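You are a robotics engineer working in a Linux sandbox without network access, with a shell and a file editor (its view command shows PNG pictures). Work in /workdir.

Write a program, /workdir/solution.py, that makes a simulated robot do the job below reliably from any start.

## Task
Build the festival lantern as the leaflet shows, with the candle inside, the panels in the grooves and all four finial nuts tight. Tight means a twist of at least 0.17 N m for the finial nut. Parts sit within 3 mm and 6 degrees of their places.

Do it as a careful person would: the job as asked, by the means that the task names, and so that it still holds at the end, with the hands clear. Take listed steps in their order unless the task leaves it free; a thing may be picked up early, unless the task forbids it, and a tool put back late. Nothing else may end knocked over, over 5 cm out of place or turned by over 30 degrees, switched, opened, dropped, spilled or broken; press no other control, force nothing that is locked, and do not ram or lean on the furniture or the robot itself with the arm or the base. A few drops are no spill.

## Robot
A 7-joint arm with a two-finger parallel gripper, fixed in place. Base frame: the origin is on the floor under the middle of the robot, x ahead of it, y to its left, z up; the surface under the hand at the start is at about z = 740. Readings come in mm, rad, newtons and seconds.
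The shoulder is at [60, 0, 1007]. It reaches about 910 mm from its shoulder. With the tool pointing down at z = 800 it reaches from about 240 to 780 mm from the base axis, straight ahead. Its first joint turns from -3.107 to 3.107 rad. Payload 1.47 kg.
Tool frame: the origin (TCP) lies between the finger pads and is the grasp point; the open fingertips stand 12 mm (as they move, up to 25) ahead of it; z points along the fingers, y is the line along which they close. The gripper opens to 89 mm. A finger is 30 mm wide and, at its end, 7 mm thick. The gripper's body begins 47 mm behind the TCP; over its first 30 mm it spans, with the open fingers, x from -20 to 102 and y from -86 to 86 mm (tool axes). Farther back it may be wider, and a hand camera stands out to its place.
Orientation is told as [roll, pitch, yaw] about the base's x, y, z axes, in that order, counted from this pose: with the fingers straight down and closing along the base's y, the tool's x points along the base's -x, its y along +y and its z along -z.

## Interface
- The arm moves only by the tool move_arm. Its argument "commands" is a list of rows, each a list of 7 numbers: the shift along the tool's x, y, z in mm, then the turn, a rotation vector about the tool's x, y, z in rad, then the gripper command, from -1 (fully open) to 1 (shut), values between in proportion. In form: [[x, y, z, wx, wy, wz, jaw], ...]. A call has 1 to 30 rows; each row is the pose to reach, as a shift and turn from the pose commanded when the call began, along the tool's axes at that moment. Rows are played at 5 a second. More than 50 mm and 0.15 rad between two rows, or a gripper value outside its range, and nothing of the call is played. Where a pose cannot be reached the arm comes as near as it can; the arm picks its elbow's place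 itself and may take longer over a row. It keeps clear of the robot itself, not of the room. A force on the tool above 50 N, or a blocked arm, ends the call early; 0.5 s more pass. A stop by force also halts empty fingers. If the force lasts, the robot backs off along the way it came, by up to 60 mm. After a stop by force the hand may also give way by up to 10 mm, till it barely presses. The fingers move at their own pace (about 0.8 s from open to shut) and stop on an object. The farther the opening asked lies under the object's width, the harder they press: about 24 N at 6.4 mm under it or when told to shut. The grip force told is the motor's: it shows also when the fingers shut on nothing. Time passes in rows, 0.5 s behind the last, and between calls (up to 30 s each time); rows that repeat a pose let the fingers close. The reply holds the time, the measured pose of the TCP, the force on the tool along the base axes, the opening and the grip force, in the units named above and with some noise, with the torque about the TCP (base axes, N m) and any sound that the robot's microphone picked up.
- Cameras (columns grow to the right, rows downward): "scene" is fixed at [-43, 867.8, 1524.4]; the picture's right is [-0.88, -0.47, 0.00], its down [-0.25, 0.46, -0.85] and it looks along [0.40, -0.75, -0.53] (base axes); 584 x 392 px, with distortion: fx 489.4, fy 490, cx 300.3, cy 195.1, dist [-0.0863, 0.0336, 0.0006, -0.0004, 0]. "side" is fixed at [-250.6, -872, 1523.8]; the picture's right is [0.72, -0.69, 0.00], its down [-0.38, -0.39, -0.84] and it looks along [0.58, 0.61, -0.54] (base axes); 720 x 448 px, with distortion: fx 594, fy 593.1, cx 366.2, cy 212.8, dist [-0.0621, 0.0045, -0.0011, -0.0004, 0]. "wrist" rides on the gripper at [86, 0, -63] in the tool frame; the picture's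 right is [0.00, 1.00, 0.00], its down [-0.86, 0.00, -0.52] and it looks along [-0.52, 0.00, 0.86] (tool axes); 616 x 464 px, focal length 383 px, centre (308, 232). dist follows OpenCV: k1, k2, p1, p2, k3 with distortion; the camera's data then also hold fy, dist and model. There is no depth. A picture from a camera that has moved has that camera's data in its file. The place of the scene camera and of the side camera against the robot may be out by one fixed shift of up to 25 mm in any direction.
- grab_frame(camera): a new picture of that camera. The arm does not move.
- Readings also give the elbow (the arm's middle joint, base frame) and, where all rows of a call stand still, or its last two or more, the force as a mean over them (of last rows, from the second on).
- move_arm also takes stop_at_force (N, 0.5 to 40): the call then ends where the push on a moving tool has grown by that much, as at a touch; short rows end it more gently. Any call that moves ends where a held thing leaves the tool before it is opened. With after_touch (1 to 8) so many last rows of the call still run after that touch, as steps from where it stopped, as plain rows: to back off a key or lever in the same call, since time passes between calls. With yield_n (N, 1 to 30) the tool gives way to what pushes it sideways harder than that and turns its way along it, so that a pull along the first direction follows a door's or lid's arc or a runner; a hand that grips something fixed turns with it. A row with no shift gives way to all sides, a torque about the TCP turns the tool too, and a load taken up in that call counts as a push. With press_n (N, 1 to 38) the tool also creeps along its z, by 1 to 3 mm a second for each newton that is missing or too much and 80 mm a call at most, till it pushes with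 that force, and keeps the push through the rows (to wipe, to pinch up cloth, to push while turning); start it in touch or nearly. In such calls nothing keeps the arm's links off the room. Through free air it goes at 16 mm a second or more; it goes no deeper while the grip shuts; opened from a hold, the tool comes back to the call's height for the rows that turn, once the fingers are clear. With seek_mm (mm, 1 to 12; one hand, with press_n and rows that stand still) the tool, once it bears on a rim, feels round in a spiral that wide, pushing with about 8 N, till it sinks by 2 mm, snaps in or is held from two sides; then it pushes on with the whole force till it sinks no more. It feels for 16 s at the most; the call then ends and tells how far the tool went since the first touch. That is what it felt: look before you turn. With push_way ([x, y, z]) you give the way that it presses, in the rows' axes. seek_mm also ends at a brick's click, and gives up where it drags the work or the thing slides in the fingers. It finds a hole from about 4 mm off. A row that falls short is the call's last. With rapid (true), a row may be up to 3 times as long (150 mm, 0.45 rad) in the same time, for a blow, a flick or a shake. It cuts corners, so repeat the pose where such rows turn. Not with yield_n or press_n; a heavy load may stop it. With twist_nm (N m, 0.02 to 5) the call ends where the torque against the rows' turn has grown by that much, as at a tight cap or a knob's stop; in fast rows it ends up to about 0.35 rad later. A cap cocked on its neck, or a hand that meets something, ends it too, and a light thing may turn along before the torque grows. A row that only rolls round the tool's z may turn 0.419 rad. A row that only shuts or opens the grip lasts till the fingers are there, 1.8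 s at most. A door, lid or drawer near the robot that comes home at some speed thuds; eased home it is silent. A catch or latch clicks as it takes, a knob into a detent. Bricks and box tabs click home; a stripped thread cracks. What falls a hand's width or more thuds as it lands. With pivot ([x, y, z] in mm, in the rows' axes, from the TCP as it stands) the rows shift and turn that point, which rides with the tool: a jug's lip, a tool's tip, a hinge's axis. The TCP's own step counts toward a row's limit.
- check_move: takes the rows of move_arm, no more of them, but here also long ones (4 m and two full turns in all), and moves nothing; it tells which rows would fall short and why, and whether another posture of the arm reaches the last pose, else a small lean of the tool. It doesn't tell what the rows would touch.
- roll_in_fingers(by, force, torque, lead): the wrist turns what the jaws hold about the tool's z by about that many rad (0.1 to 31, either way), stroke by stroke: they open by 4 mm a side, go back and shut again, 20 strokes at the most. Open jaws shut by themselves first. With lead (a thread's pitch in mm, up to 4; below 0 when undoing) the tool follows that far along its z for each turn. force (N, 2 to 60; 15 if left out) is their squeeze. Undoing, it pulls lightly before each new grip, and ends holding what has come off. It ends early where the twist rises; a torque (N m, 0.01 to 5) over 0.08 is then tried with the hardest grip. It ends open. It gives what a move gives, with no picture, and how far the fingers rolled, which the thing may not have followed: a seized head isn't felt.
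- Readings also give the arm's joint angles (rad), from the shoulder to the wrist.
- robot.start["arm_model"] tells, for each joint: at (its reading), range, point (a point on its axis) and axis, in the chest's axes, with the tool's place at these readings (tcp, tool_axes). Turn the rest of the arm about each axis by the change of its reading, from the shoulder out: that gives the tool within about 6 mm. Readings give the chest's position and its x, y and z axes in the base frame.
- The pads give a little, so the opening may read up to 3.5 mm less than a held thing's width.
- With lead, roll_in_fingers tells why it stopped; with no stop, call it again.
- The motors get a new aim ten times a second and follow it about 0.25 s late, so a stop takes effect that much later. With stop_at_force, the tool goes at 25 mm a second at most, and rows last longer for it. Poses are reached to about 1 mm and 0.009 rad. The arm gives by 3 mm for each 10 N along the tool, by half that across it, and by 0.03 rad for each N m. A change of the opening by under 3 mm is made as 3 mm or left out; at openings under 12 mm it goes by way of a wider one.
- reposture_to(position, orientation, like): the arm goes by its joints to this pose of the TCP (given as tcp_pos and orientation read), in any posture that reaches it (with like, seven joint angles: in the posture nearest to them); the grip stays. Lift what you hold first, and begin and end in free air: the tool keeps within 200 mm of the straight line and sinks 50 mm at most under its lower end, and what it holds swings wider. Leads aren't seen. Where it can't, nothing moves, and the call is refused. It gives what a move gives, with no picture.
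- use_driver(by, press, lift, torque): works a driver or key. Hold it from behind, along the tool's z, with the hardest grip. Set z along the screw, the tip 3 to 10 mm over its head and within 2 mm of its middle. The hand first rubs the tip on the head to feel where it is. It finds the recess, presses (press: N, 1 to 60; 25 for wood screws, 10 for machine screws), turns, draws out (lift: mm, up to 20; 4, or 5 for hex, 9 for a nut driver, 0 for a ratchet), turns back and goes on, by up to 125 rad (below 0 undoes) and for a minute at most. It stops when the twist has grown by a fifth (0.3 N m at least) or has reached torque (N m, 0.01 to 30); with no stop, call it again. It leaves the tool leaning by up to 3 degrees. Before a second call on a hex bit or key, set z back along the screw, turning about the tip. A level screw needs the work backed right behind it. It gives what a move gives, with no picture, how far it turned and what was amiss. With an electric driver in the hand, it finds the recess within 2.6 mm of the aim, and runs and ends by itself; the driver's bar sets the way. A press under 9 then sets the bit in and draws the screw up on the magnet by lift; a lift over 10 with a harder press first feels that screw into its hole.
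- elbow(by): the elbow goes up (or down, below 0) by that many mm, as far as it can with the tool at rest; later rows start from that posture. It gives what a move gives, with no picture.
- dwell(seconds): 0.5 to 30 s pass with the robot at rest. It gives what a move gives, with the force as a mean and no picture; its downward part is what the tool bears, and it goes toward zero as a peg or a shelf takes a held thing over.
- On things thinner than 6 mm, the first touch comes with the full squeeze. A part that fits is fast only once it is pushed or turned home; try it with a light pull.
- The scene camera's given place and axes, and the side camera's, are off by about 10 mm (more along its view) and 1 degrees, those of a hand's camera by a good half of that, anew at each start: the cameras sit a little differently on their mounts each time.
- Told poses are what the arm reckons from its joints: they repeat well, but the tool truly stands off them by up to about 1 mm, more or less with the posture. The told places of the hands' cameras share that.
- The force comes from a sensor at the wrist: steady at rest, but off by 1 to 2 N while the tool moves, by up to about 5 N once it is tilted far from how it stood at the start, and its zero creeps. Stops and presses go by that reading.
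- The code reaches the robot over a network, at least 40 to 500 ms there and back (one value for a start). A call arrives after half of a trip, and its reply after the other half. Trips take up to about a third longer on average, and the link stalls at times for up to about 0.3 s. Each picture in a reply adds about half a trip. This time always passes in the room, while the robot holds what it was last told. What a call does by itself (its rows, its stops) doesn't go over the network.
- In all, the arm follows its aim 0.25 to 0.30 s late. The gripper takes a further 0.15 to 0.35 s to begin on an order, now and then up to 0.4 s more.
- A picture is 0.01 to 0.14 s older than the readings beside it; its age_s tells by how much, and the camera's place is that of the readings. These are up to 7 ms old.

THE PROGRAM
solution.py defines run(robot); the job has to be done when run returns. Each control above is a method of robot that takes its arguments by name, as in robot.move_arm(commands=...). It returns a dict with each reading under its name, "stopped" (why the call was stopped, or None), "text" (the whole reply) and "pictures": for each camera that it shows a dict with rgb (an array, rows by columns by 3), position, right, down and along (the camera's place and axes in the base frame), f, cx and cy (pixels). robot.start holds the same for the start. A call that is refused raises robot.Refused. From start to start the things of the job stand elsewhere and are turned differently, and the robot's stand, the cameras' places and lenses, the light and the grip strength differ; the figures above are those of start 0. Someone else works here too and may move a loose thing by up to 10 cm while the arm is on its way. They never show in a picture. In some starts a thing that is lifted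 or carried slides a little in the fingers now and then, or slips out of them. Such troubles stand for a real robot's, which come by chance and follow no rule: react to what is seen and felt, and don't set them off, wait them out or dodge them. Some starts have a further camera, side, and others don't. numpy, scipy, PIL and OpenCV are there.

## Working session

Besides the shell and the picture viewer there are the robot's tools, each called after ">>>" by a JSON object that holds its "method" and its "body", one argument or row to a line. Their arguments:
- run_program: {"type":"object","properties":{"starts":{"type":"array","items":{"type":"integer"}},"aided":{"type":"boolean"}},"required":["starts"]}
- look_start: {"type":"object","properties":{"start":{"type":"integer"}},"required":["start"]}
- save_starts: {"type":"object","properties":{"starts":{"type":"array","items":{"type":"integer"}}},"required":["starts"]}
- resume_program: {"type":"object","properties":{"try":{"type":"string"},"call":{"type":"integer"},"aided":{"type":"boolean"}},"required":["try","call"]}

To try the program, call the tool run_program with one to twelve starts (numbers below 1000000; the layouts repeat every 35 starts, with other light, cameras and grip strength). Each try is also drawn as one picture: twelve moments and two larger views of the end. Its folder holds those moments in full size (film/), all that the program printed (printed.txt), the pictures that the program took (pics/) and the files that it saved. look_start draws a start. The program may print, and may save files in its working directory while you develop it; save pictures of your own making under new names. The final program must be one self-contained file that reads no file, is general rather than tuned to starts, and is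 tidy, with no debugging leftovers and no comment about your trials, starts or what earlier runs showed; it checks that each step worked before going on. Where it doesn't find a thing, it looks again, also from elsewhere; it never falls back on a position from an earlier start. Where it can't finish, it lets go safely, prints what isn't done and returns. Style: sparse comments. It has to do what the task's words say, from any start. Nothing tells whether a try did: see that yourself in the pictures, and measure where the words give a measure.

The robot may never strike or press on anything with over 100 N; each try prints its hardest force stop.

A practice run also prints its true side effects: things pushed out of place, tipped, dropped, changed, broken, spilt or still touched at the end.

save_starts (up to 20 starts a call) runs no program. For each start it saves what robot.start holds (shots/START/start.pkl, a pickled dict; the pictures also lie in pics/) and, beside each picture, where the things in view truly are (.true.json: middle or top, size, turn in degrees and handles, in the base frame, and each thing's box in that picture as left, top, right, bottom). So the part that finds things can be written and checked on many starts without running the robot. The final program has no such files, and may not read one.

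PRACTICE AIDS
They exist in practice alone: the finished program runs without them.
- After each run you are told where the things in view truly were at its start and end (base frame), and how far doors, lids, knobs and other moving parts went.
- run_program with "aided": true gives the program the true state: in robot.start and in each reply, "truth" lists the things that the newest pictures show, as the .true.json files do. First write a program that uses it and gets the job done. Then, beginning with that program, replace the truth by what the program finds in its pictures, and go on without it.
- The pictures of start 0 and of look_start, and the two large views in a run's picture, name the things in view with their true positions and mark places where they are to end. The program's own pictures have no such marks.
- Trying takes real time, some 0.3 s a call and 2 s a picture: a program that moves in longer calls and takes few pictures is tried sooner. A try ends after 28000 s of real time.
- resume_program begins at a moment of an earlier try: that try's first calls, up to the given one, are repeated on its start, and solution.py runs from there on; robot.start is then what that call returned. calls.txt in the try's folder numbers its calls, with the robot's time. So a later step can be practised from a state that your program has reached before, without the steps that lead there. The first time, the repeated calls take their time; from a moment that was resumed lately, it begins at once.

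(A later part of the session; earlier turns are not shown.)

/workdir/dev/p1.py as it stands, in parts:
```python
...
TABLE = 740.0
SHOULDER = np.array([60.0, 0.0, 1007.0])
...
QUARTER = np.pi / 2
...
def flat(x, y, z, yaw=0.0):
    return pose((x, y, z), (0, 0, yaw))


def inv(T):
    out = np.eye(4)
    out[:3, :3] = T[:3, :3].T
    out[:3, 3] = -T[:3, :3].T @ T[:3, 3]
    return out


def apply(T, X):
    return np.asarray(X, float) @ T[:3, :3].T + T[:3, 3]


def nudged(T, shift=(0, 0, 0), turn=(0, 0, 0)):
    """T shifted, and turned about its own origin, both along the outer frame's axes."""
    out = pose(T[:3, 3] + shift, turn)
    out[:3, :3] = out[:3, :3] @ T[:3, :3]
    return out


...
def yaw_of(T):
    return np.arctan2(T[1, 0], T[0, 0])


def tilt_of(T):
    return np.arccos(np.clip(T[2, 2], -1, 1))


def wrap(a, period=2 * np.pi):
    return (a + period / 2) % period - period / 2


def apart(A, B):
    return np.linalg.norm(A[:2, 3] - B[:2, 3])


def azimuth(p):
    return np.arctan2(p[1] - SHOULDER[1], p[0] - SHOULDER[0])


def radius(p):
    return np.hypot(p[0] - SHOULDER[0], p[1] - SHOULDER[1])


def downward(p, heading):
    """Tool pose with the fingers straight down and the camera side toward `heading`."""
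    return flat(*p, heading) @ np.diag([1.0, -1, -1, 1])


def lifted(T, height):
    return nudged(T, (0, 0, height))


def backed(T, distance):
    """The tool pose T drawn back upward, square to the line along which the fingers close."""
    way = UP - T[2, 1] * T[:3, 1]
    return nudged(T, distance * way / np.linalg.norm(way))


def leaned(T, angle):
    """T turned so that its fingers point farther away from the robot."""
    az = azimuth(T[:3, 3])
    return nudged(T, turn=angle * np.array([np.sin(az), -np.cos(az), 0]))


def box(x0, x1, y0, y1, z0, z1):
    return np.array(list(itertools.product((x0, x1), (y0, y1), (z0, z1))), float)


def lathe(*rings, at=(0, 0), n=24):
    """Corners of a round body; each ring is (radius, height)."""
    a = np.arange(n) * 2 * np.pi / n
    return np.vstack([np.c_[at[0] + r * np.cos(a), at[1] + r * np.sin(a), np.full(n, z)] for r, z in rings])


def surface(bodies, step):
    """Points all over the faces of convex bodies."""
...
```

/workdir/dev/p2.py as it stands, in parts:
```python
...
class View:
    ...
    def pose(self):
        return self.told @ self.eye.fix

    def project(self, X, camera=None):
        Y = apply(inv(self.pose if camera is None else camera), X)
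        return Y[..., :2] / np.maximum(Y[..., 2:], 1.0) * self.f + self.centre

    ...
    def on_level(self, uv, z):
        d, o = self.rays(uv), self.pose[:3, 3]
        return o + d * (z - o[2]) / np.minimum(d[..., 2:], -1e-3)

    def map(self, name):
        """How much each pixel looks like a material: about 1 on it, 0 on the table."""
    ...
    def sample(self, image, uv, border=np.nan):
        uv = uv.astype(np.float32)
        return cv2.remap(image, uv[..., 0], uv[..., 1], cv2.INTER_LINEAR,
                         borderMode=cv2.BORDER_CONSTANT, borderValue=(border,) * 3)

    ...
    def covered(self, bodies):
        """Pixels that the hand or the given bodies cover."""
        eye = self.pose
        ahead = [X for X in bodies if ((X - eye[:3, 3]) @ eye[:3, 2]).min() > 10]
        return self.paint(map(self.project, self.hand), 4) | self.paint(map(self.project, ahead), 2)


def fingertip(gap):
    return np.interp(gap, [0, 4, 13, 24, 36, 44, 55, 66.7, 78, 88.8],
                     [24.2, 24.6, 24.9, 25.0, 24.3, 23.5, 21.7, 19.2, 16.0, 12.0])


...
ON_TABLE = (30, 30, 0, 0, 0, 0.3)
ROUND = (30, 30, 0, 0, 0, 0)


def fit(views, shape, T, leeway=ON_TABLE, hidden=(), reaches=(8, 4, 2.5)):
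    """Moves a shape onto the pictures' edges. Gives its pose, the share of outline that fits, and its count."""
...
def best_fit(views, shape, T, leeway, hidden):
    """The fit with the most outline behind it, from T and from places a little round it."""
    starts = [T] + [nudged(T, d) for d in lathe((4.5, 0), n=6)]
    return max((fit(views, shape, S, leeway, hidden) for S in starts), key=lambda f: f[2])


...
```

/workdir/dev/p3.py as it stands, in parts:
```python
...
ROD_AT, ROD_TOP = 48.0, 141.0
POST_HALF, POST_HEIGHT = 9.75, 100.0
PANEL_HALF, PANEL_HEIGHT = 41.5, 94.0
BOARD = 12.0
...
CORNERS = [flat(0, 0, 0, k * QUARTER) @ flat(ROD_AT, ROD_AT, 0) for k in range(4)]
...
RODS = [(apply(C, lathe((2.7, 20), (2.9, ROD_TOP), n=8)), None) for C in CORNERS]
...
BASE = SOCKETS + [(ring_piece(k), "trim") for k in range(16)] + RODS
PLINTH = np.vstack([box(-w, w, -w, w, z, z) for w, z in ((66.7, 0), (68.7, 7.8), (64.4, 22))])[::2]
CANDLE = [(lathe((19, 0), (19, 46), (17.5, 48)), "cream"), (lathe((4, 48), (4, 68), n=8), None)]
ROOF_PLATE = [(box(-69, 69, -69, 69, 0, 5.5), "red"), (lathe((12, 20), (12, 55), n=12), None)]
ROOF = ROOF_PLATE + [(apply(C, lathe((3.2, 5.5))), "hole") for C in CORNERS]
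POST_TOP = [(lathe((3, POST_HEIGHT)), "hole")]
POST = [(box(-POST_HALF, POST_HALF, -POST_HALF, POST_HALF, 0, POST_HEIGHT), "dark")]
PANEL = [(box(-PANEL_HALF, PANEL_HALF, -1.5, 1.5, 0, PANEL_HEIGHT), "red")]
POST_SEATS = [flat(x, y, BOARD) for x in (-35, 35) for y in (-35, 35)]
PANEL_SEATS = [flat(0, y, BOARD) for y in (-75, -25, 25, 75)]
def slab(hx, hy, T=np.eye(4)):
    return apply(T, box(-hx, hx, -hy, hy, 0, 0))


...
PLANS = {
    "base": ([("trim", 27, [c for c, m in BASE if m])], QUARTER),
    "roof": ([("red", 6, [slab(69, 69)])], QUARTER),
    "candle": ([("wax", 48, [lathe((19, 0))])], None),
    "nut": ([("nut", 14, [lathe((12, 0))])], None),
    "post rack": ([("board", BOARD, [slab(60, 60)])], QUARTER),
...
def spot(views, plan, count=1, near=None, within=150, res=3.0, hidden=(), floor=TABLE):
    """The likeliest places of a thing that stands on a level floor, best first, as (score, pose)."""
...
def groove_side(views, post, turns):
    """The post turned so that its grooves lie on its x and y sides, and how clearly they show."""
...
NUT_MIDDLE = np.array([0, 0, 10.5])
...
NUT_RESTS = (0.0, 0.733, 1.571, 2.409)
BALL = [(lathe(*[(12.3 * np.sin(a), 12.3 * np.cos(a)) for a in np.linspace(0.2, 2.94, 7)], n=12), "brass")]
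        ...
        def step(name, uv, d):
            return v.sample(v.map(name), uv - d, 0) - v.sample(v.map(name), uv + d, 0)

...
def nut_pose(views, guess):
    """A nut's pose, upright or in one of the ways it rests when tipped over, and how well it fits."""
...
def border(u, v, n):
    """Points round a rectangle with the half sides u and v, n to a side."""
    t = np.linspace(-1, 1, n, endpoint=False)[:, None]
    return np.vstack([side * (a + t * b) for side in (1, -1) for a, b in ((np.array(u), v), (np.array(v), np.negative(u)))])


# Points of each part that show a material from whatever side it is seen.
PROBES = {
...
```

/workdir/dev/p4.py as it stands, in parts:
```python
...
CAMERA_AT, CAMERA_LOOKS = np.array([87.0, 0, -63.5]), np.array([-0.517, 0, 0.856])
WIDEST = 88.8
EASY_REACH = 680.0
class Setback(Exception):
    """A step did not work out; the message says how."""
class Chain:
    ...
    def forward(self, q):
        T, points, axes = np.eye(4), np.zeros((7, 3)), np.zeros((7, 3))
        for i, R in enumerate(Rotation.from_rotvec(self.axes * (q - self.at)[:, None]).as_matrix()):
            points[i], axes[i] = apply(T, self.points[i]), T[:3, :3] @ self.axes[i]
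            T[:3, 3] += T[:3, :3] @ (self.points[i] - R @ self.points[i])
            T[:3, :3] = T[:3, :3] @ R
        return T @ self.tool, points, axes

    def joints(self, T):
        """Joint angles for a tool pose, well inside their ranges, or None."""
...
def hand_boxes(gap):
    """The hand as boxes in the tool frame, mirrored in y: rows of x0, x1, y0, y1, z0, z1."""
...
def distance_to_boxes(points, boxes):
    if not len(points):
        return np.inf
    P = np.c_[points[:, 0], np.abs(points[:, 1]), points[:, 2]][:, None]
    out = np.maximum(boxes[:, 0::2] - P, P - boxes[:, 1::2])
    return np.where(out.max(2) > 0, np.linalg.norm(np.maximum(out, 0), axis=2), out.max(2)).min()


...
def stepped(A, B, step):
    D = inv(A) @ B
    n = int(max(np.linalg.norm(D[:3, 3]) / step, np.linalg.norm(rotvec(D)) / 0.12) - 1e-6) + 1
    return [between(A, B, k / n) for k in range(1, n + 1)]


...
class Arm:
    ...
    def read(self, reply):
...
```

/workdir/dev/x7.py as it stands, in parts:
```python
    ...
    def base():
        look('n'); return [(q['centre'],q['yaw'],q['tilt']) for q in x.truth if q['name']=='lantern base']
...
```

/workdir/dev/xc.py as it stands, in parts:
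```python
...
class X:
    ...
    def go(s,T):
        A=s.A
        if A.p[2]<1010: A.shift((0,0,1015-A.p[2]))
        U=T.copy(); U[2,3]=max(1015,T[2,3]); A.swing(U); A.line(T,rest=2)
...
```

```bash
cd /workdir && python3 - <<'E'
p3='/workdir/dev/p3.py'
s=open(p3).read()
s=s[:s.index('# Points of each part that show')]
s+='''SHAPES = {"base": BASE, "candle": CANDLE, "post": POST, "panel": PANEL, "roof": ROOF}
# Points of each part that show a material from whatever side it is seen.
PROBES = {
    "candle": {"wax": lathe((3, 10), (3, 24), (3, 38), n=6), "ivory": lathe((18, 1), (18, 45), n=12), "brass": lathe((0.5, 58), n=4)},
    "post": {"brown": np.vstack([box(-9, 9, -9, 9, z, 100 - z) for z in (1, 15, 29, 43)])},
    "panel": {"scarlet": border((40, 0, 0), (0, 0, 45.5), 8) + (0, 0, PANEL_HEIGHT / 2)},
    "roof": {"scarlet": border((67.5, 0, 0), (0, 67.5, 0), 7) + (0, 0, 3), "brown": lathe((6, 48), n=6)},
}
UNSURE = 0.4


class Search:
    """Finds a part in any pose by where the views show its colours.

    The bodies `alike` have these colours too; the bodies `around` may hide it.
    """

    def __init__(self, kind, views, alike, around):
        self.kind, self.views, self.alike = kind, views, alike
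        self.corners = SHAPES[kind][0][0]
        self.middle = (self.corners.min(0) + self.corners.max(0)) / 2
        self.maps = []
        for v in views:
            least, telling = np.float32(UNSURE) * v.covered(around), 1 - v.covered(alike)
            self.maps.append({m: (np.clip(v.map(m), least, 1) - np.float32(UNSURE)) * telling for m in PROBES[kind]})

    def scores(self, R, middles):
        total, seen = 0, 0
        for material, X in PROBES[self.kind].items():
            X = (X - self.middle) @ R.transpose(0, 2, 1) + middles[:, None]
            levels = np.hstack([v.sample(maps[material], v.project(X)) for v, maps in zip(self.views, self.maps)])
            total, seen = total + np.nansum(levels, 1), seen + np.isfinite(levels).sum(1) + X.shape[1] / 2
        return total / seen / (1 - UNSURE)

    def score(self, T):
        return self.scores(T[None, :3, :3], apply(T, self.middle)[None])[0]

    def find(self, allowed):
        """The part's pose, with its middle at an `allowed` place, or None."""
        rng, seeds = np.random.default_rng(0), [np.zeros((0, 3))]
        for v, maps in zip(self.views, self.maps):
            uv = np.argwhere(next(iter(maps.values())) > 0.3)[:, ::-1]
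            if len(uv):
                seeds.append(v.on_level(rng.choice(uv, 1500), TABLE + 10 + 130 * rng.random((1500, 1)) ** 4))
        seeds = np.vstack(seeds)
        seeds = seeds[allowed(seeds)]
        best, most = None, 0
        for rest in {"roof": [0], "panel": [QUARTER]}.get(self.kind, [0, QUARTER]) + [None] if len(seeds) else []:
            rough = self.climb(rng, rng.choice(seeds, 4000), rest, allowed)
            T, share, _ = fit(self.views, SHAPES[self.kind], rough, ANYHOW if rest is None else ON_TABLE, self.alike, (5, 4, 2.5))
            T = T if share > 0.3 else rough
            merit = self.score(T) + share / 2 + (0 if rest is None else 0.06)
            if self.score(T) > 0.15 and merit > max(most, 0.45):
                best, most = T, merit
        return best

    def climb(self, rng, seeds, rest, allowed):
        """Improves many random poses round the seeds step by step. Given a rest, they lie on the table at that tilt."""
        free = np.array([1, 1, 1] if rest is None else [0, 0, 1])
        turns = Rotation.from_rotvec(rng.uniform(-np.pi, np.pi, (len(seeds), 3)) * free)
        R = (turns * Rotation.from_rotvec((rest or 0, 0, 0))).as_matrix()
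        inside = (rng.choice(self.corners, len(R)) - self.middle) * rng.random((len(R), 1))
        R, middles = R[:, None], (seeds - np.einsum("nij,nj->ni", R, inside))[:, None]
        for size, keep in zip(np.geomspace(14, 0.3, 22), np.geomspace(120, 3, 22).astype(int)):
            lowest_middle = TABLE - (R[:, :, 2] @ (self.corners - self.middle).T).min(2)
            middles[..., 2] = np.maximum(middles[..., 2], lowest_middle) if rest is None else lowest_middle
            scores = self.scores(R.reshape(-1, 3, 3), middles.reshape(-1, 3)) - ~allowed(middles.reshape(-1, 3))
            scores = scores.reshape(len(R), -1)
            order = np.argsort(-scores.max(1))[:keep]
            R, middles = (a[order, scores.argmax(1)[order]] for a in (R, middles))
            steps = size * rng.normal(size=(keep, 600 // keep + 10, 6))
            steps *= np.linspace(0, 1, steps.shape[1])[:, None]
            turns = Rotation.from_rotvec((steps[..., 3:] * free / 35).reshape(-1, 3)).as_matrix()
            R, middles = turns.reshape(keep, -1, 3, 3) @ R[:, None], middles[:, None] + steps[..., :3]
        return pose(middles[0, 0], Rotation.from_matrix(R[0, 0]).as_rotvec()) @ pose(-self.middle)
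'''
open(p3,'w').write(s)
p2='/workdir/dev/p2.py'
s=open(p2).read()
s=s.replace('''ROUND = (30, 30, 0, 0, 0, 0)
''','''ROUND = (30, 30, 0, 0, 0, 0)
ANYHOW = (3, 3, 3, 0.05, 0.05, 0.05)
''')
open(p2,'w').write(s)
E
cat > dev/p5.py <<'E'


# ---------------------------------------------------------------- the table and what stands on it

@dataclass(frozen=True)
class Handling:
    point: float    # height at which the pads take the part
    width: float
    grips: int      # ways round it that the fingers can close
    repeats: int    # turns in which it fits its seat
    entry: float    # how far it slides down into that seat
    top: float
    probe: float    # the opening at which the fingertips bear on its top
    rests: tuple    # the tilts at which it can be set down


HANDLING = {
    "base": Handling(31.5, 47.5, 4, 4, 0, ROD_TOP, 0, (0,)),
    "candle": Handling(24, 38, 24, 24, 6.5, 48, 22, (0, QUARTER)),
    "post": Handling(65, 19.5, 4, 1, 119, POST_HEIGHT, 12, (0, QUARTER)),
    "panel": Handling(63, 3, 2, 2, 95, PANEL_HEIGHT, 0, (QUARTER,)),
    "roof": Handling(34, 22.5, 24, 4, 19, 55, 0, (0,)),
    "nut": Handling(11, 24, 24, 24, 7.3, 24, 0, NUT_RESTS),
}
EDGE_POINT, EDGEWISE = 84.0, 2 * PANEL_HALF
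THREAD = 6.2
SEATS = {
    "candle": [flat(0, 0, 22)],
    "post": [C @ flat(0, 0, 22, np.pi) for C in CORNERS],
    "panel": [flat(0, 0, 0, k * QUARTER) @ flat(0, ROD_AT, 27) for k in range(4)],
    "roof": [flat(0, 0, 122)],
    "nut": [lifted(C, 127.5) for C in CORNERS],
}
CHEEKS = box(-31, 31, -8, 8, 0, 14)
BODIES = {
    "base": [PLINTH] + [c for c, _ in RODS],
    "candle": [c for c, _ in CANDLE],
    "post": [c for c, _ in POST],
    "panel": [c for c, _ in PANEL],
    "roof": [ROOF_PLATE[0][0], np.vstack([slab(36, 36), slab(14, 14, flat(0, 0, 22))]), lathe((11, 20), (11, 55), n=12)],
    "nut": [lathe((7, 0), (12, 4), (12, 14.5), (2, 24), n=12)],
    "post rack": [box(-60, 60, -60, 60, 0, BOARD)] + [apply(S, lathe((2.5, 0), (2.5, 18), n=6)) for S in POST_SEATS],
    "panel rack": [box(-50, 50, -95, 95, 0, BOARD)] + [apply(S, CHEEKS) for S in PANEL_SEATS],
    "nut board": [box(-25, 25, -100, 100, 0, BOARD)] + [lathe((2, 10), (2, 21), at=(0, y), n=6) for y in (-75, -25, 25, 75)],
    "leaflet": [np.vstack([box(-212, 212, -2, 165, 0, 0), box(-212, 212, 156, 162, 275, 275)])],
}
CLOUDS = {kind: surface(bodies, 12 if kind == "leaflet" else 5) for kind, bodies in BODIES.items()}
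BOARDS = ("post rack", "panel rack", "nut board")
ALIKE = {"candle": ("candle", "leaflet"), "post": ("base", "post", "panel rack", "leaflet"),
         "panel": ("panel", "roof", "leaflet"), "roof": ("panel", "roof", "leaflet")}
SPARE = 19.0


@dataclass(eq=False)
class Thing:
    kind: str
    T: np.ndarray
    astray: bool = False

    @property
    def cloud(self):
        return apply(self.T, CLOUDS[self.kind])

    @property
    def bodies(self):
        return [apply(self.T, corners) for corners in BODIES[self.kind]]

    @property
    def middle(self):
        return apply(self.T, (0, 0, HANDLING[self.kind].top / 2))

    @property
    def upright(self):
        return tilt_of(self.T) < 0.1

    def flipped(self):
        """A post or a panel is the same from either end."""
        return Thing(self.kind, self.T @ pose((0, 0, HANDLING[self.kind].top), (np.pi, 0, 0)))


@dataclass
class Grip:
    """How the fingers hold a part: the tool's pose in the part's frame, and the width between the pads."""
    kind: str
    tool: np.ndarray
    width: float

    def part(self, T):
        return Thing(self.kind, T @ inv(self.tool))

    @property
    def open(self):
        return min(self.width + SPARE, WIDEST)


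@dataclass
class Plan:
    """The tool's poses where it takes a part and where that is in place, and how far above this it must let go."""
    grip: Grip
    take: np.ndarray
    leave: np.ndarray
    early: float


def bounds(kind):
    low, high = CLOUDS[kind].min(0), CLOUDS[kind].max(0)
    return np.array([[low[0], high[0], 0, high[1], low[2], high[2]]])


def lowest(T, *gaps):
    boxes = np.vstack([hand_boxes(gap) for gap in gaps])
    boxes[:, 2] = -boxes[:, 3]
    return T[2, 3] + np.minimum(boxes[:, 0::2] * T[2, :3], boxes[:, 1::2] * T[2, :3]).sum(1).min()


def room(cloud, T, boxes):
    """The distance from boxes at a pose to a cloud, up to 100."""
    P = apply(inv(T), cloud)
    low, high = boxes[:, 0::2].min(0) - 100, boxes[:, 1::2].max(0) + 100
    low[1] = -high[1]
    return min(100, distance_to_boxes(P[((P > low) & (P < high)).all(1)], boxes))


def grips(part, pitch):
    """Tool poses that take a part, pitched about the closing line from straight down, each with its grip."""
    h, heights = HANDLING[part.kind], part.cloud[:, 2]
    holds = [(h.point, a, h.width, 5) for a in np.arange(h.grips) * 2 * np.pi / h.grips]
    if part.kind == "panel":
        holds += [(EDGE_POINT, a, EDGEWISE, 12) for a in (QUARTER, -QUARTER)]
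    floor = heights.min() + np.interp(np.ptp(heights), (3, 20), (-0.5, 2.5))
    for point, a, width, leeway in holds:
        closing = part.T[:3, :3] @ (np.sin(a), -np.cos(a), 0)
        if abs(closing[2]) < 0.6:
            pad = (-np.clip(12 * np.sin(pitch), -7, 7), 0, fingertip(width) - 8)
            T = downward(apply(part.T, (0, 0, point)), np.arctan2(closing[0], -closing[1]))
            T = T @ pose(w=(-np.arcsin(closing[2]), 0, 0)) @ pose(w=(0, pitch, 0)) @ inv(pose(pad))
            short = max(0, floor - lowest(T, width, min(width + SPARE, WIDEST)))
            if short < leeway:
                T = backed(T, short)
                yield T, Grip(part.kind, inv(part.T) @ T, width)


class World:
    """What is known to be on the table, and the ways for the hand that follow from it."""

    def __init__(self, chain):
        self.chain, self.base, self.loose, self.ground = chain, None, [], None
        self.fitted = {kind: [] for kind in SEATS}

    def vacant(self, kind):
        return [k for k in range(len(SEATS[kind])) if k not in self.fitted[kind]]

    def seated(self, kind, seat, rise=0.0):
        return Thing(kind, lifted(self.base.T @ SEATS[kind][seat], rise))

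    def others(self, part=None):
        lantern = [self.base] + [self.seated(kind, k) for kind in SEATS for k in self.fitted[kind]] if self.base else []
        return [t for t in lantern + self.loose if t is not part]

    def cloud(self, without=None):
        return np.vstack([np.zeros((0, 3))] + [t.cloud for t in self.others(without)])

    def outside(self, points):
        """How far points lie outside the part of the table where the things stood."""
        return (points[..., :2] @ self.ground[:, :2].T + self.ground[:, 2]).max(-1)

    # finding things

    def take_stock(self, views, wanted=None):
        """Finds all the loose things anew. A `wanted` kind is also sought where it may have fallen."""
        before, self.loose = self.loose, []

        def find(kind, least, count=1):
            hidden = [X for t in self.others() if kind != "nut" or t.kind not in BOARDS for X in t.bodies]
            places = spot(views, PLANS[kind], count, res=4 if kind == "leaflet" else 3, hidden=hidden)
            found = [Thing(kind, T) for score, T in places if score > least]
            found = found or [t for t in before if t.kind == kind and kind not in SEATS]
            self.loose += found
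            return found

        def fill(racks, kind, seats, material, points, judge):
            for rack, S in itertools.product(racks, seats):
                seen = np.array([v.levels(material, apply(rack.T @ S, points)[None]).mean() for v in views])
                if not np.isfinite(seen).any() or judge(seen) > 0.33:
                    self.loose.append(Thing(kind, rack.T @ S))

        find("leaflet", 0.55)
        if self.vacant("roof"):
            find("roof", 0.55)
        posts, _, panels = find("post rack", 0.5), find("nut board", 0.6), find("panel rack", 0.3)
        if self.vacant("post"):
            fill(posts, "post", POST_SEATS, "dark", lathe((8, 1), n=8), np.nanmin)
        if self.vacant("panel"):
            fill(panels, "panel", PANEL_SEATS, "red", box(-30, 30, 0, 0, 80, 86), np.nanmedian)
        if self.vacant("candle"):
            find("candle", 0.45)
        if self.vacant("nut"):
            find("nut", 0.35, len(self.vacant("nut")))
        if self.ground is None:
            self.ground = ConvexHull(self.cloud()[:, :2]).equations
        for kind in SEATS if wanted else ():
            if self.vacant(kind) and (kind == wanted or sum(t.kind == kind for t in self.loose) < len(self.vacant(kind))):
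                self.find_stray(kind, views)

    def find_stray(self, kind, views):
        if kind != "nut":
            T = self.locate(kind, views, lambda points: self.outside(points) < 150)
        elif self.fitted["roof"]:
            hidden = [X for t in self.others() if t.kind == "nut" for X in t.bodies]
            score, T = spot(views, PLANS["nut"], near=self.base.T, within=100, res=2.0, hidden=hidden, floor=self.seated("nut", 0).T[2, 3])[0]
            T = T if score > 0.35 and np.abs((inv(self.base.T) @ T)[:2, 3]).max() < 69 else None
        else:
            return
        if T is not None:
            self.loose.append(Thing(kind, T, astray=True))

    def search(self, kind, views, without=None):
        others = self.others(without)
        return Search(kind, views, [X for t in others if t.kind in ALIKE[kind] for X in t.bodies],
                      [X for t in others if t.kind not in BOARDS for X in t.bodies])

    def locate(self, kind, views, allowed, without=None):
        """A part's pose however it lies, told with its upper end as its top and its x side the most level; or None."""
        T = self.search(kind, views, without).find(allowed)
        if T is None:
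            return None
        if kind in ("post", "panel") and T[2, 2] < 0:
            T = Thing(kind, T).flipped().T
        if kind in ("candle", "post"):
            turn = np.arctan2(T[2, 0], T[2, 1])
            T = T @ flat(0, 0, 0, -(turn if kind == "candle" else round(turn / QUARTER) * QUARTER))
        return T

    def measure(self, part, views, known=False):
        """An upright part's or a nut's pose from close views, or None if it isn't about where it was thought to be."""
        if part.kind == "nut":
            floor = TABLE if part.middle[2] < TABLE + 80 else self.seated("nut", 0).T[2, 3]
            score, T = spot(views, PLANS["nut"], near=pose(part.middle), within=30, res=1.5, floor=floor)[0]
            if score < 0.35:
                return None
            if known:
                middle = fit(views, BALL, pose(apply(part.T, NUT_MIDDLE)), ROUND, reaches=(14, 8, 5, 5))[0]
                return nudged(part.T, middle[:3, 3] - apply(part.T, NUT_MIDDLE))
            T, score = nut_pose(views, T)
            return T if score > 6 else None
        shape, leeway = {"candle": (CANDLE, ROUND), "post": (POST_TOP, ROUND), "roof": (ROOF, ON_TABLE),
                         "panel": (PANEL, (30, 30, 0, 0.01, 0.01, 0.1)), "base": (BASE, ON_TABLE)}[part.kind]
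        near = [t for t in self.others(part) if apart(t.T, part.T) < 180 and t.kind not in BOARDS + ("leaflet",)]
        hidden = [] if part.kind == "post" else [X for t in near for X in t.bodies]
        if part.kind == "panel":
            hidden.append(apply(part.T, CHEEKS))
        T, share, _ = best_fit(views, shape, flat(*part.T[:3, 3], yaw_of(part.T)), leeway, hidden)
        clearly = 1.0
        if part.kind == "post" and not known:
            T, clearly = groove_side(views, T, np.radians(np.arange(0, 360, 4)))
        return flat(*T[:3, 3], yaw_of(T)) if share > 0.55 and clearly > 0.35 else None

    def still_there(self, part, view):
        if part.upright or part.kind == "nut":
            T = self.measure(part, [view], known=True)
            return T is not None and apart(T, part.T) < 4
        return self.search(part.kind, [view], part).score(part.T) > -0.05

    def lantern_shape(self):
        """What shows best of the lantern as far as it is built, in the base's frame."""
        if self.fitted["roof"]:
            return [(apply(SEATS["roof"][0], corners), material) for corners, material in ROOF_PLATE]
        parts = [(apply(SEATS[kind][k], corners), None if kind == "candle" else "dark")
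                 for kind in ("candle", "post", "panel") for k in self.fitted[kind] for corners in BODIES[kind]]
        return parts + ([(PLINTH, "dark")] + RODS if self.fitted["post"] else BASE)

    def fit_lantern(self, views, T, method=best_fit):
        hidden = [X for t in self.loose if t.kind in SEATS and apart(t.T, T) < 250 for X in t.bodies]
        return method(views, self.lantern_shape(), T, ON_TABLE, hidden)

    def lantern_shift(self, T):
        return max(apart(T @ C, self.base.T @ C) for C in CORNERS)

    def find_lantern(self, views):
        """Follows the lantern if it has been moved."""
        T, share, _ = self.fit_lantern(views, self.base.T, fit)
        if share > 0.5 and self.lantern_shift(T) < 2:
            return
        layer = ("red", 128, [slab(69, 69)]) if self.fitted["roof"] else ("dark", 15, [slab(67, 67)])
        guesses = [G @ flat(0, 0, 0, k * QUARTER) for _, G in spot(views, ([layer], QUARTER), 3, self.base.T, 220) for k in range(4)]
        fits = [self.fit_lantern(views, G, fit) for G in guesses]
        T = max(fits, key=lambda f: f[1] * f[2] * (1 - 0.04 * abs(wrap(yaw_of(f[0]) - yaw_of(self.base.T)))))[0]
        T, share, _ = self.fit_lantern(views, T)
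        if share < 0.4:
            raise Setback("the lantern isn't to be seen")
        self.base.T = T

    # ways for the hand

    def climb(self, T, height):
        """Poses from T up to a height, drawn in as far as the arm's reach demands; None if that fails."""
        path = [T]
        while T[2, 3] < height - 0.01:
            T = lifted(T, min(25, height - T[2, 3]))
            a = azimuth(T[:3, 3])
            inward = np.sign(450 - radius(T[:3, 3])) * np.array([np.cos(a), np.sin(a), 0])
            T = next((U for U in (nudged(T, d * inward) for d in range(0, 41, 5)) if self.chain.joints(U) is not None), None)
            if T is None:
                return None
            path.append(T)
        return path

    def route(self, A, q, B, gaps, grip):
        """The ways up from A and down to B, at the lowest height where the swing between them is clear."""
        cloud = self.cloud()

        def clearance(T, gap):
            hand = room(cloud, T, hand_boxes(gap))
            return min(hand, room(cloud, grip.part(T).T, bounds(grip.kind))) if grip else hand

        def bottom(T):
            return min(lowest(T, gaps[1]), grip.part(T).cloud[:, 2].min() if grip else np.inf)

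        least = [min(15, clearance(T, gap) - 3) for T, gap in zip((A, B), gaps)]
        for level in TABLE + np.array([125, 175, 220, 265, 310]):
            ways = [self.climb(T, T[2, 3] + level - bottom(T)) for T in (A, B)]
            if None in ways:
                continue
            start, end = (self.chain.joints(way[-1]) for way in ways)
            if end is None:
                continue
            start = q if start is None or len(ways[0]) == 1 else start
            swing = [self.chain.forward(start + t * (end - start))[0] for t in np.linspace(0, 1, 16)]
            if (all(clearance(T, max(gaps)) > (28 if grip else 22) and bottom(T) > TABLE + 115 for T in swing)
                    and all(clearance(T, gap) > need for way, gap, need in zip(ways, gaps, least) for T in way)):
                return ways[0][1:], ways[1][::-1]
        raise Setback("there is no clear way for the hand")

    def viewpoint(self, cloud, target, heading, distance):
        """A tool pose that points at a target from about that far, or None."""
        for back, lean in itertools.product((0, 50, 100), (0, 0.2, 0.4, 0.6, 0.8)):
            T = leaned(downward(target, heading), lean) @ pose((0, 0, -distance - back))
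            if self.chain.joints(lifted(T, 20)) is not None and self.chain.joints(T) is not None:
                if room(cloud, T, hand_boxes(WIDEST)) > 30:
                    return T

    def all_round(self, target, distance, turn=0.0):
        """Up to four tool poses from which the camera sees a point from all sides."""
        cloud, headings = self.cloud(), azimuth(target) + turn + np.array([-2.4, -0.8, 0.8, 2.4])
        return [T for T in (self.viewpoint(cloud, target, heading, distance) for heading in headings) if T is not None]

    def two_sides(self, target, headings, distance):
        """Two tool poses from which the camera has a free sight of a point, from different sides."""
        cloud, found = self.cloud(), []
        beyond = cloud[(np.linalg.norm(cloud - target, axis=1) > 45) & (cloud[:, 2] > target[2] + 10)] - target
        for heading in headings:
            T = self.viewpoint(cloud, target, heading, distance)
            if T is not None:
                sight = apply(T, CAMERA_AT) - target
                blocked = (np.linalg.norm(np.cross(beyond, sight), axis=1) < 18 * np.linalg.norm(sight)).any()
                found.append((2 * blocked + np.linalg.norm(sight) / 100 + 0.2 * abs(wrap(heading - azimuth(target))), heading, T))
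        if len(found) < 2:
            raise Setback("the camera can't get a view")
        pair = min(itertools.combinations(found, 2), key=lambda f: f[0][0] + f[1][0] + abs(abs(wrap(f[0][1] - f[1][1])) - QUARTER))
        return [T for _, _, T in pair]

    def strain(self, cloud, T, gap, rise):
        """How awkward it is for the hand to stand at T and to rise from there."""
        q = self.chain.joints(T)
        if q is None or self.chain.joints(lifted(T, rise)) is None:
            return np.inf
        clear = min(room(cloud, backed(T, h), hand_boxes(gap)) for h in (0, 15, 30, 60))
        return np.inf if clear < 1.5 else max(0, 15 / clear - 1) + 0.3 * (q[6] / np.pi) ** 2

    def best_place(self, cloud, grip, take, places, entry):
        """The cost and the plan of the easiest of some places for a part that is held so."""
        least, best = np.inf, None
        floor, leeway = (TABLE + ROD_TOP + 4, 60) if entry > 50 and grip.width == EDGEWISE else (TABLE + 1.5, 9)
        for place in places:
            leave = place @ grip.tool
            early = max(0, floor - lowest(leave, grip.open, grip.width))
            if early < leeway and leave[2, 2] < -0.45:
                cost = 3 * early / leeway + self.strain(cloud, lifted(leave, early), grip.open - 4, entry + 30 - early)
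                if cost < least:
                    least, best = cost, Plan(grip, take, leave, early)
        return least, best

    def plan(self, part, places, entry, steepest=60):
        """The easiest grip that serves both where the part is and at one of the places, or None."""
        cloud, best, least = self.cloud(part), None, np.inf
        ends = [part, part.flipped()] if part.kind in ("post", "panel") and not part.upright else [part]
        for degrees in sorted(range(-steepest, steepest + 1, 10), key=abs):
            if abs(degrees) / 10 >= least:
                break
            takes = [(abs(degrees) / 10 + 6 * abs(T[2, 1]) + 4 * (grip.width == EDGEWISE) + self.strain(cloud, T, grip.open, 30), T, grip)
                     for end in ends for T, grip in grips(end, np.radians(degrees))]
            for cost, take, grip in sorted(takes, key=lambda t: t[0])[:6]:
                if cost < least:
                    more, plan = self.best_place(cloud, grip, take, places, entry)
                    if cost + more < least:
                        best, least = plan, cost + more
        return best

    def seat_places(self, kind):
        repeats = HANDLING[kind].repeats
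        return [self.seated(kind, k, THREAD * (kind == "nut")).T @ flat(0, 0, 0, 2 * np.pi * j / repeats)
                for k in self.vacant(kind) for j in range(repeats)]

    def into_seat(self, part):
        if part.upright or part.kind in ("panel", "roof"):
            return self.plan(part, self.seat_places(part.kind), HANDLING[part.kind].entry, 0 if part.kind == "nut" else 60)

    def table_places(self, kind, rest, without=None):
        """Roomy places in easy reach, amid the things on the table, for a part at a tilt."""
        cloud = self.cloud(without)
        spots = np.array([[SHOULDER[0] + r * np.cos(a), r * np.sin(a), TABLE]
                          for r in range(340, 621, 40) for a in np.arange(-1.6, 2.2, 0.07)])
        chosen = []
        for p in sorted(spots[self.outside(spots) < -30], key=lambda p: -np.linalg.norm(cloud - p, axis=1).min()):
            if len(chosen) < 4 and all(np.linalg.norm(p - other) > 70 for other in chosen):
                chosen.append(p)
        tipped = Thing(kind, pose(w=(rest, 0, 0)))
        tipped = nudged(tipped.T, (0, -tipped.middle[1], -tipped.cloud[:, 2].min()))
        turns = np.array([0, -0.6, 0.6]) - QUARTER if rest else np.arange(12) * np.pi / 6
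        places = [flat(*p, azimuth(p) + turn) @ tipped for p in chosen for turn in turns]
        return [T for T in places if room(cloud, T, bounds(kind)) > 15]

    def onto_table(self, part):
        """A way to set a part down in easy reach, as nearly upright as one grip allows."""
        plans = (self.plan(part, self.table_places(part.kind, rest, part), 0) for rest in HANDLING[part.kind].rests)
        return next(filter(None, plans), None)

    def within_reach(self):
        """The nearest pose of the base, by a clear way, at which an upright hand reaches all the rods."""
        cloud = self.cloud(self.base)
        moves = itertools.product(range(-180, 181, 12), range(-180, 181, 12), (0, -0.25, 0.25, -0.5, 0.5))
        for x, y, turn in sorted(moves, key=lambda m: np.hypot(m[0], m[1]) + 60 * abs(m[2])):
            goal = nudged(self.base.T, (x, y, 0), (0, 0, turn))
            if farthest_rod(goal) < EASY_REACH - 12 and room(cloud, goal, bounds("base")) > 20:
                least = min(12, room(cloud, self.base.T, bounds("base")) - 3)
                if all(room(cloud, T, bounds("base")) > least for T in stepped(self.base.T, goal, 15)):
                    return goal
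        raise Setback("there is no room to bring the base nearer")


def farthest_rod(base):
    return max(radius((base @ C)[:3, 3]) for C in CORNERS)
E
```

```text
(no output)
```

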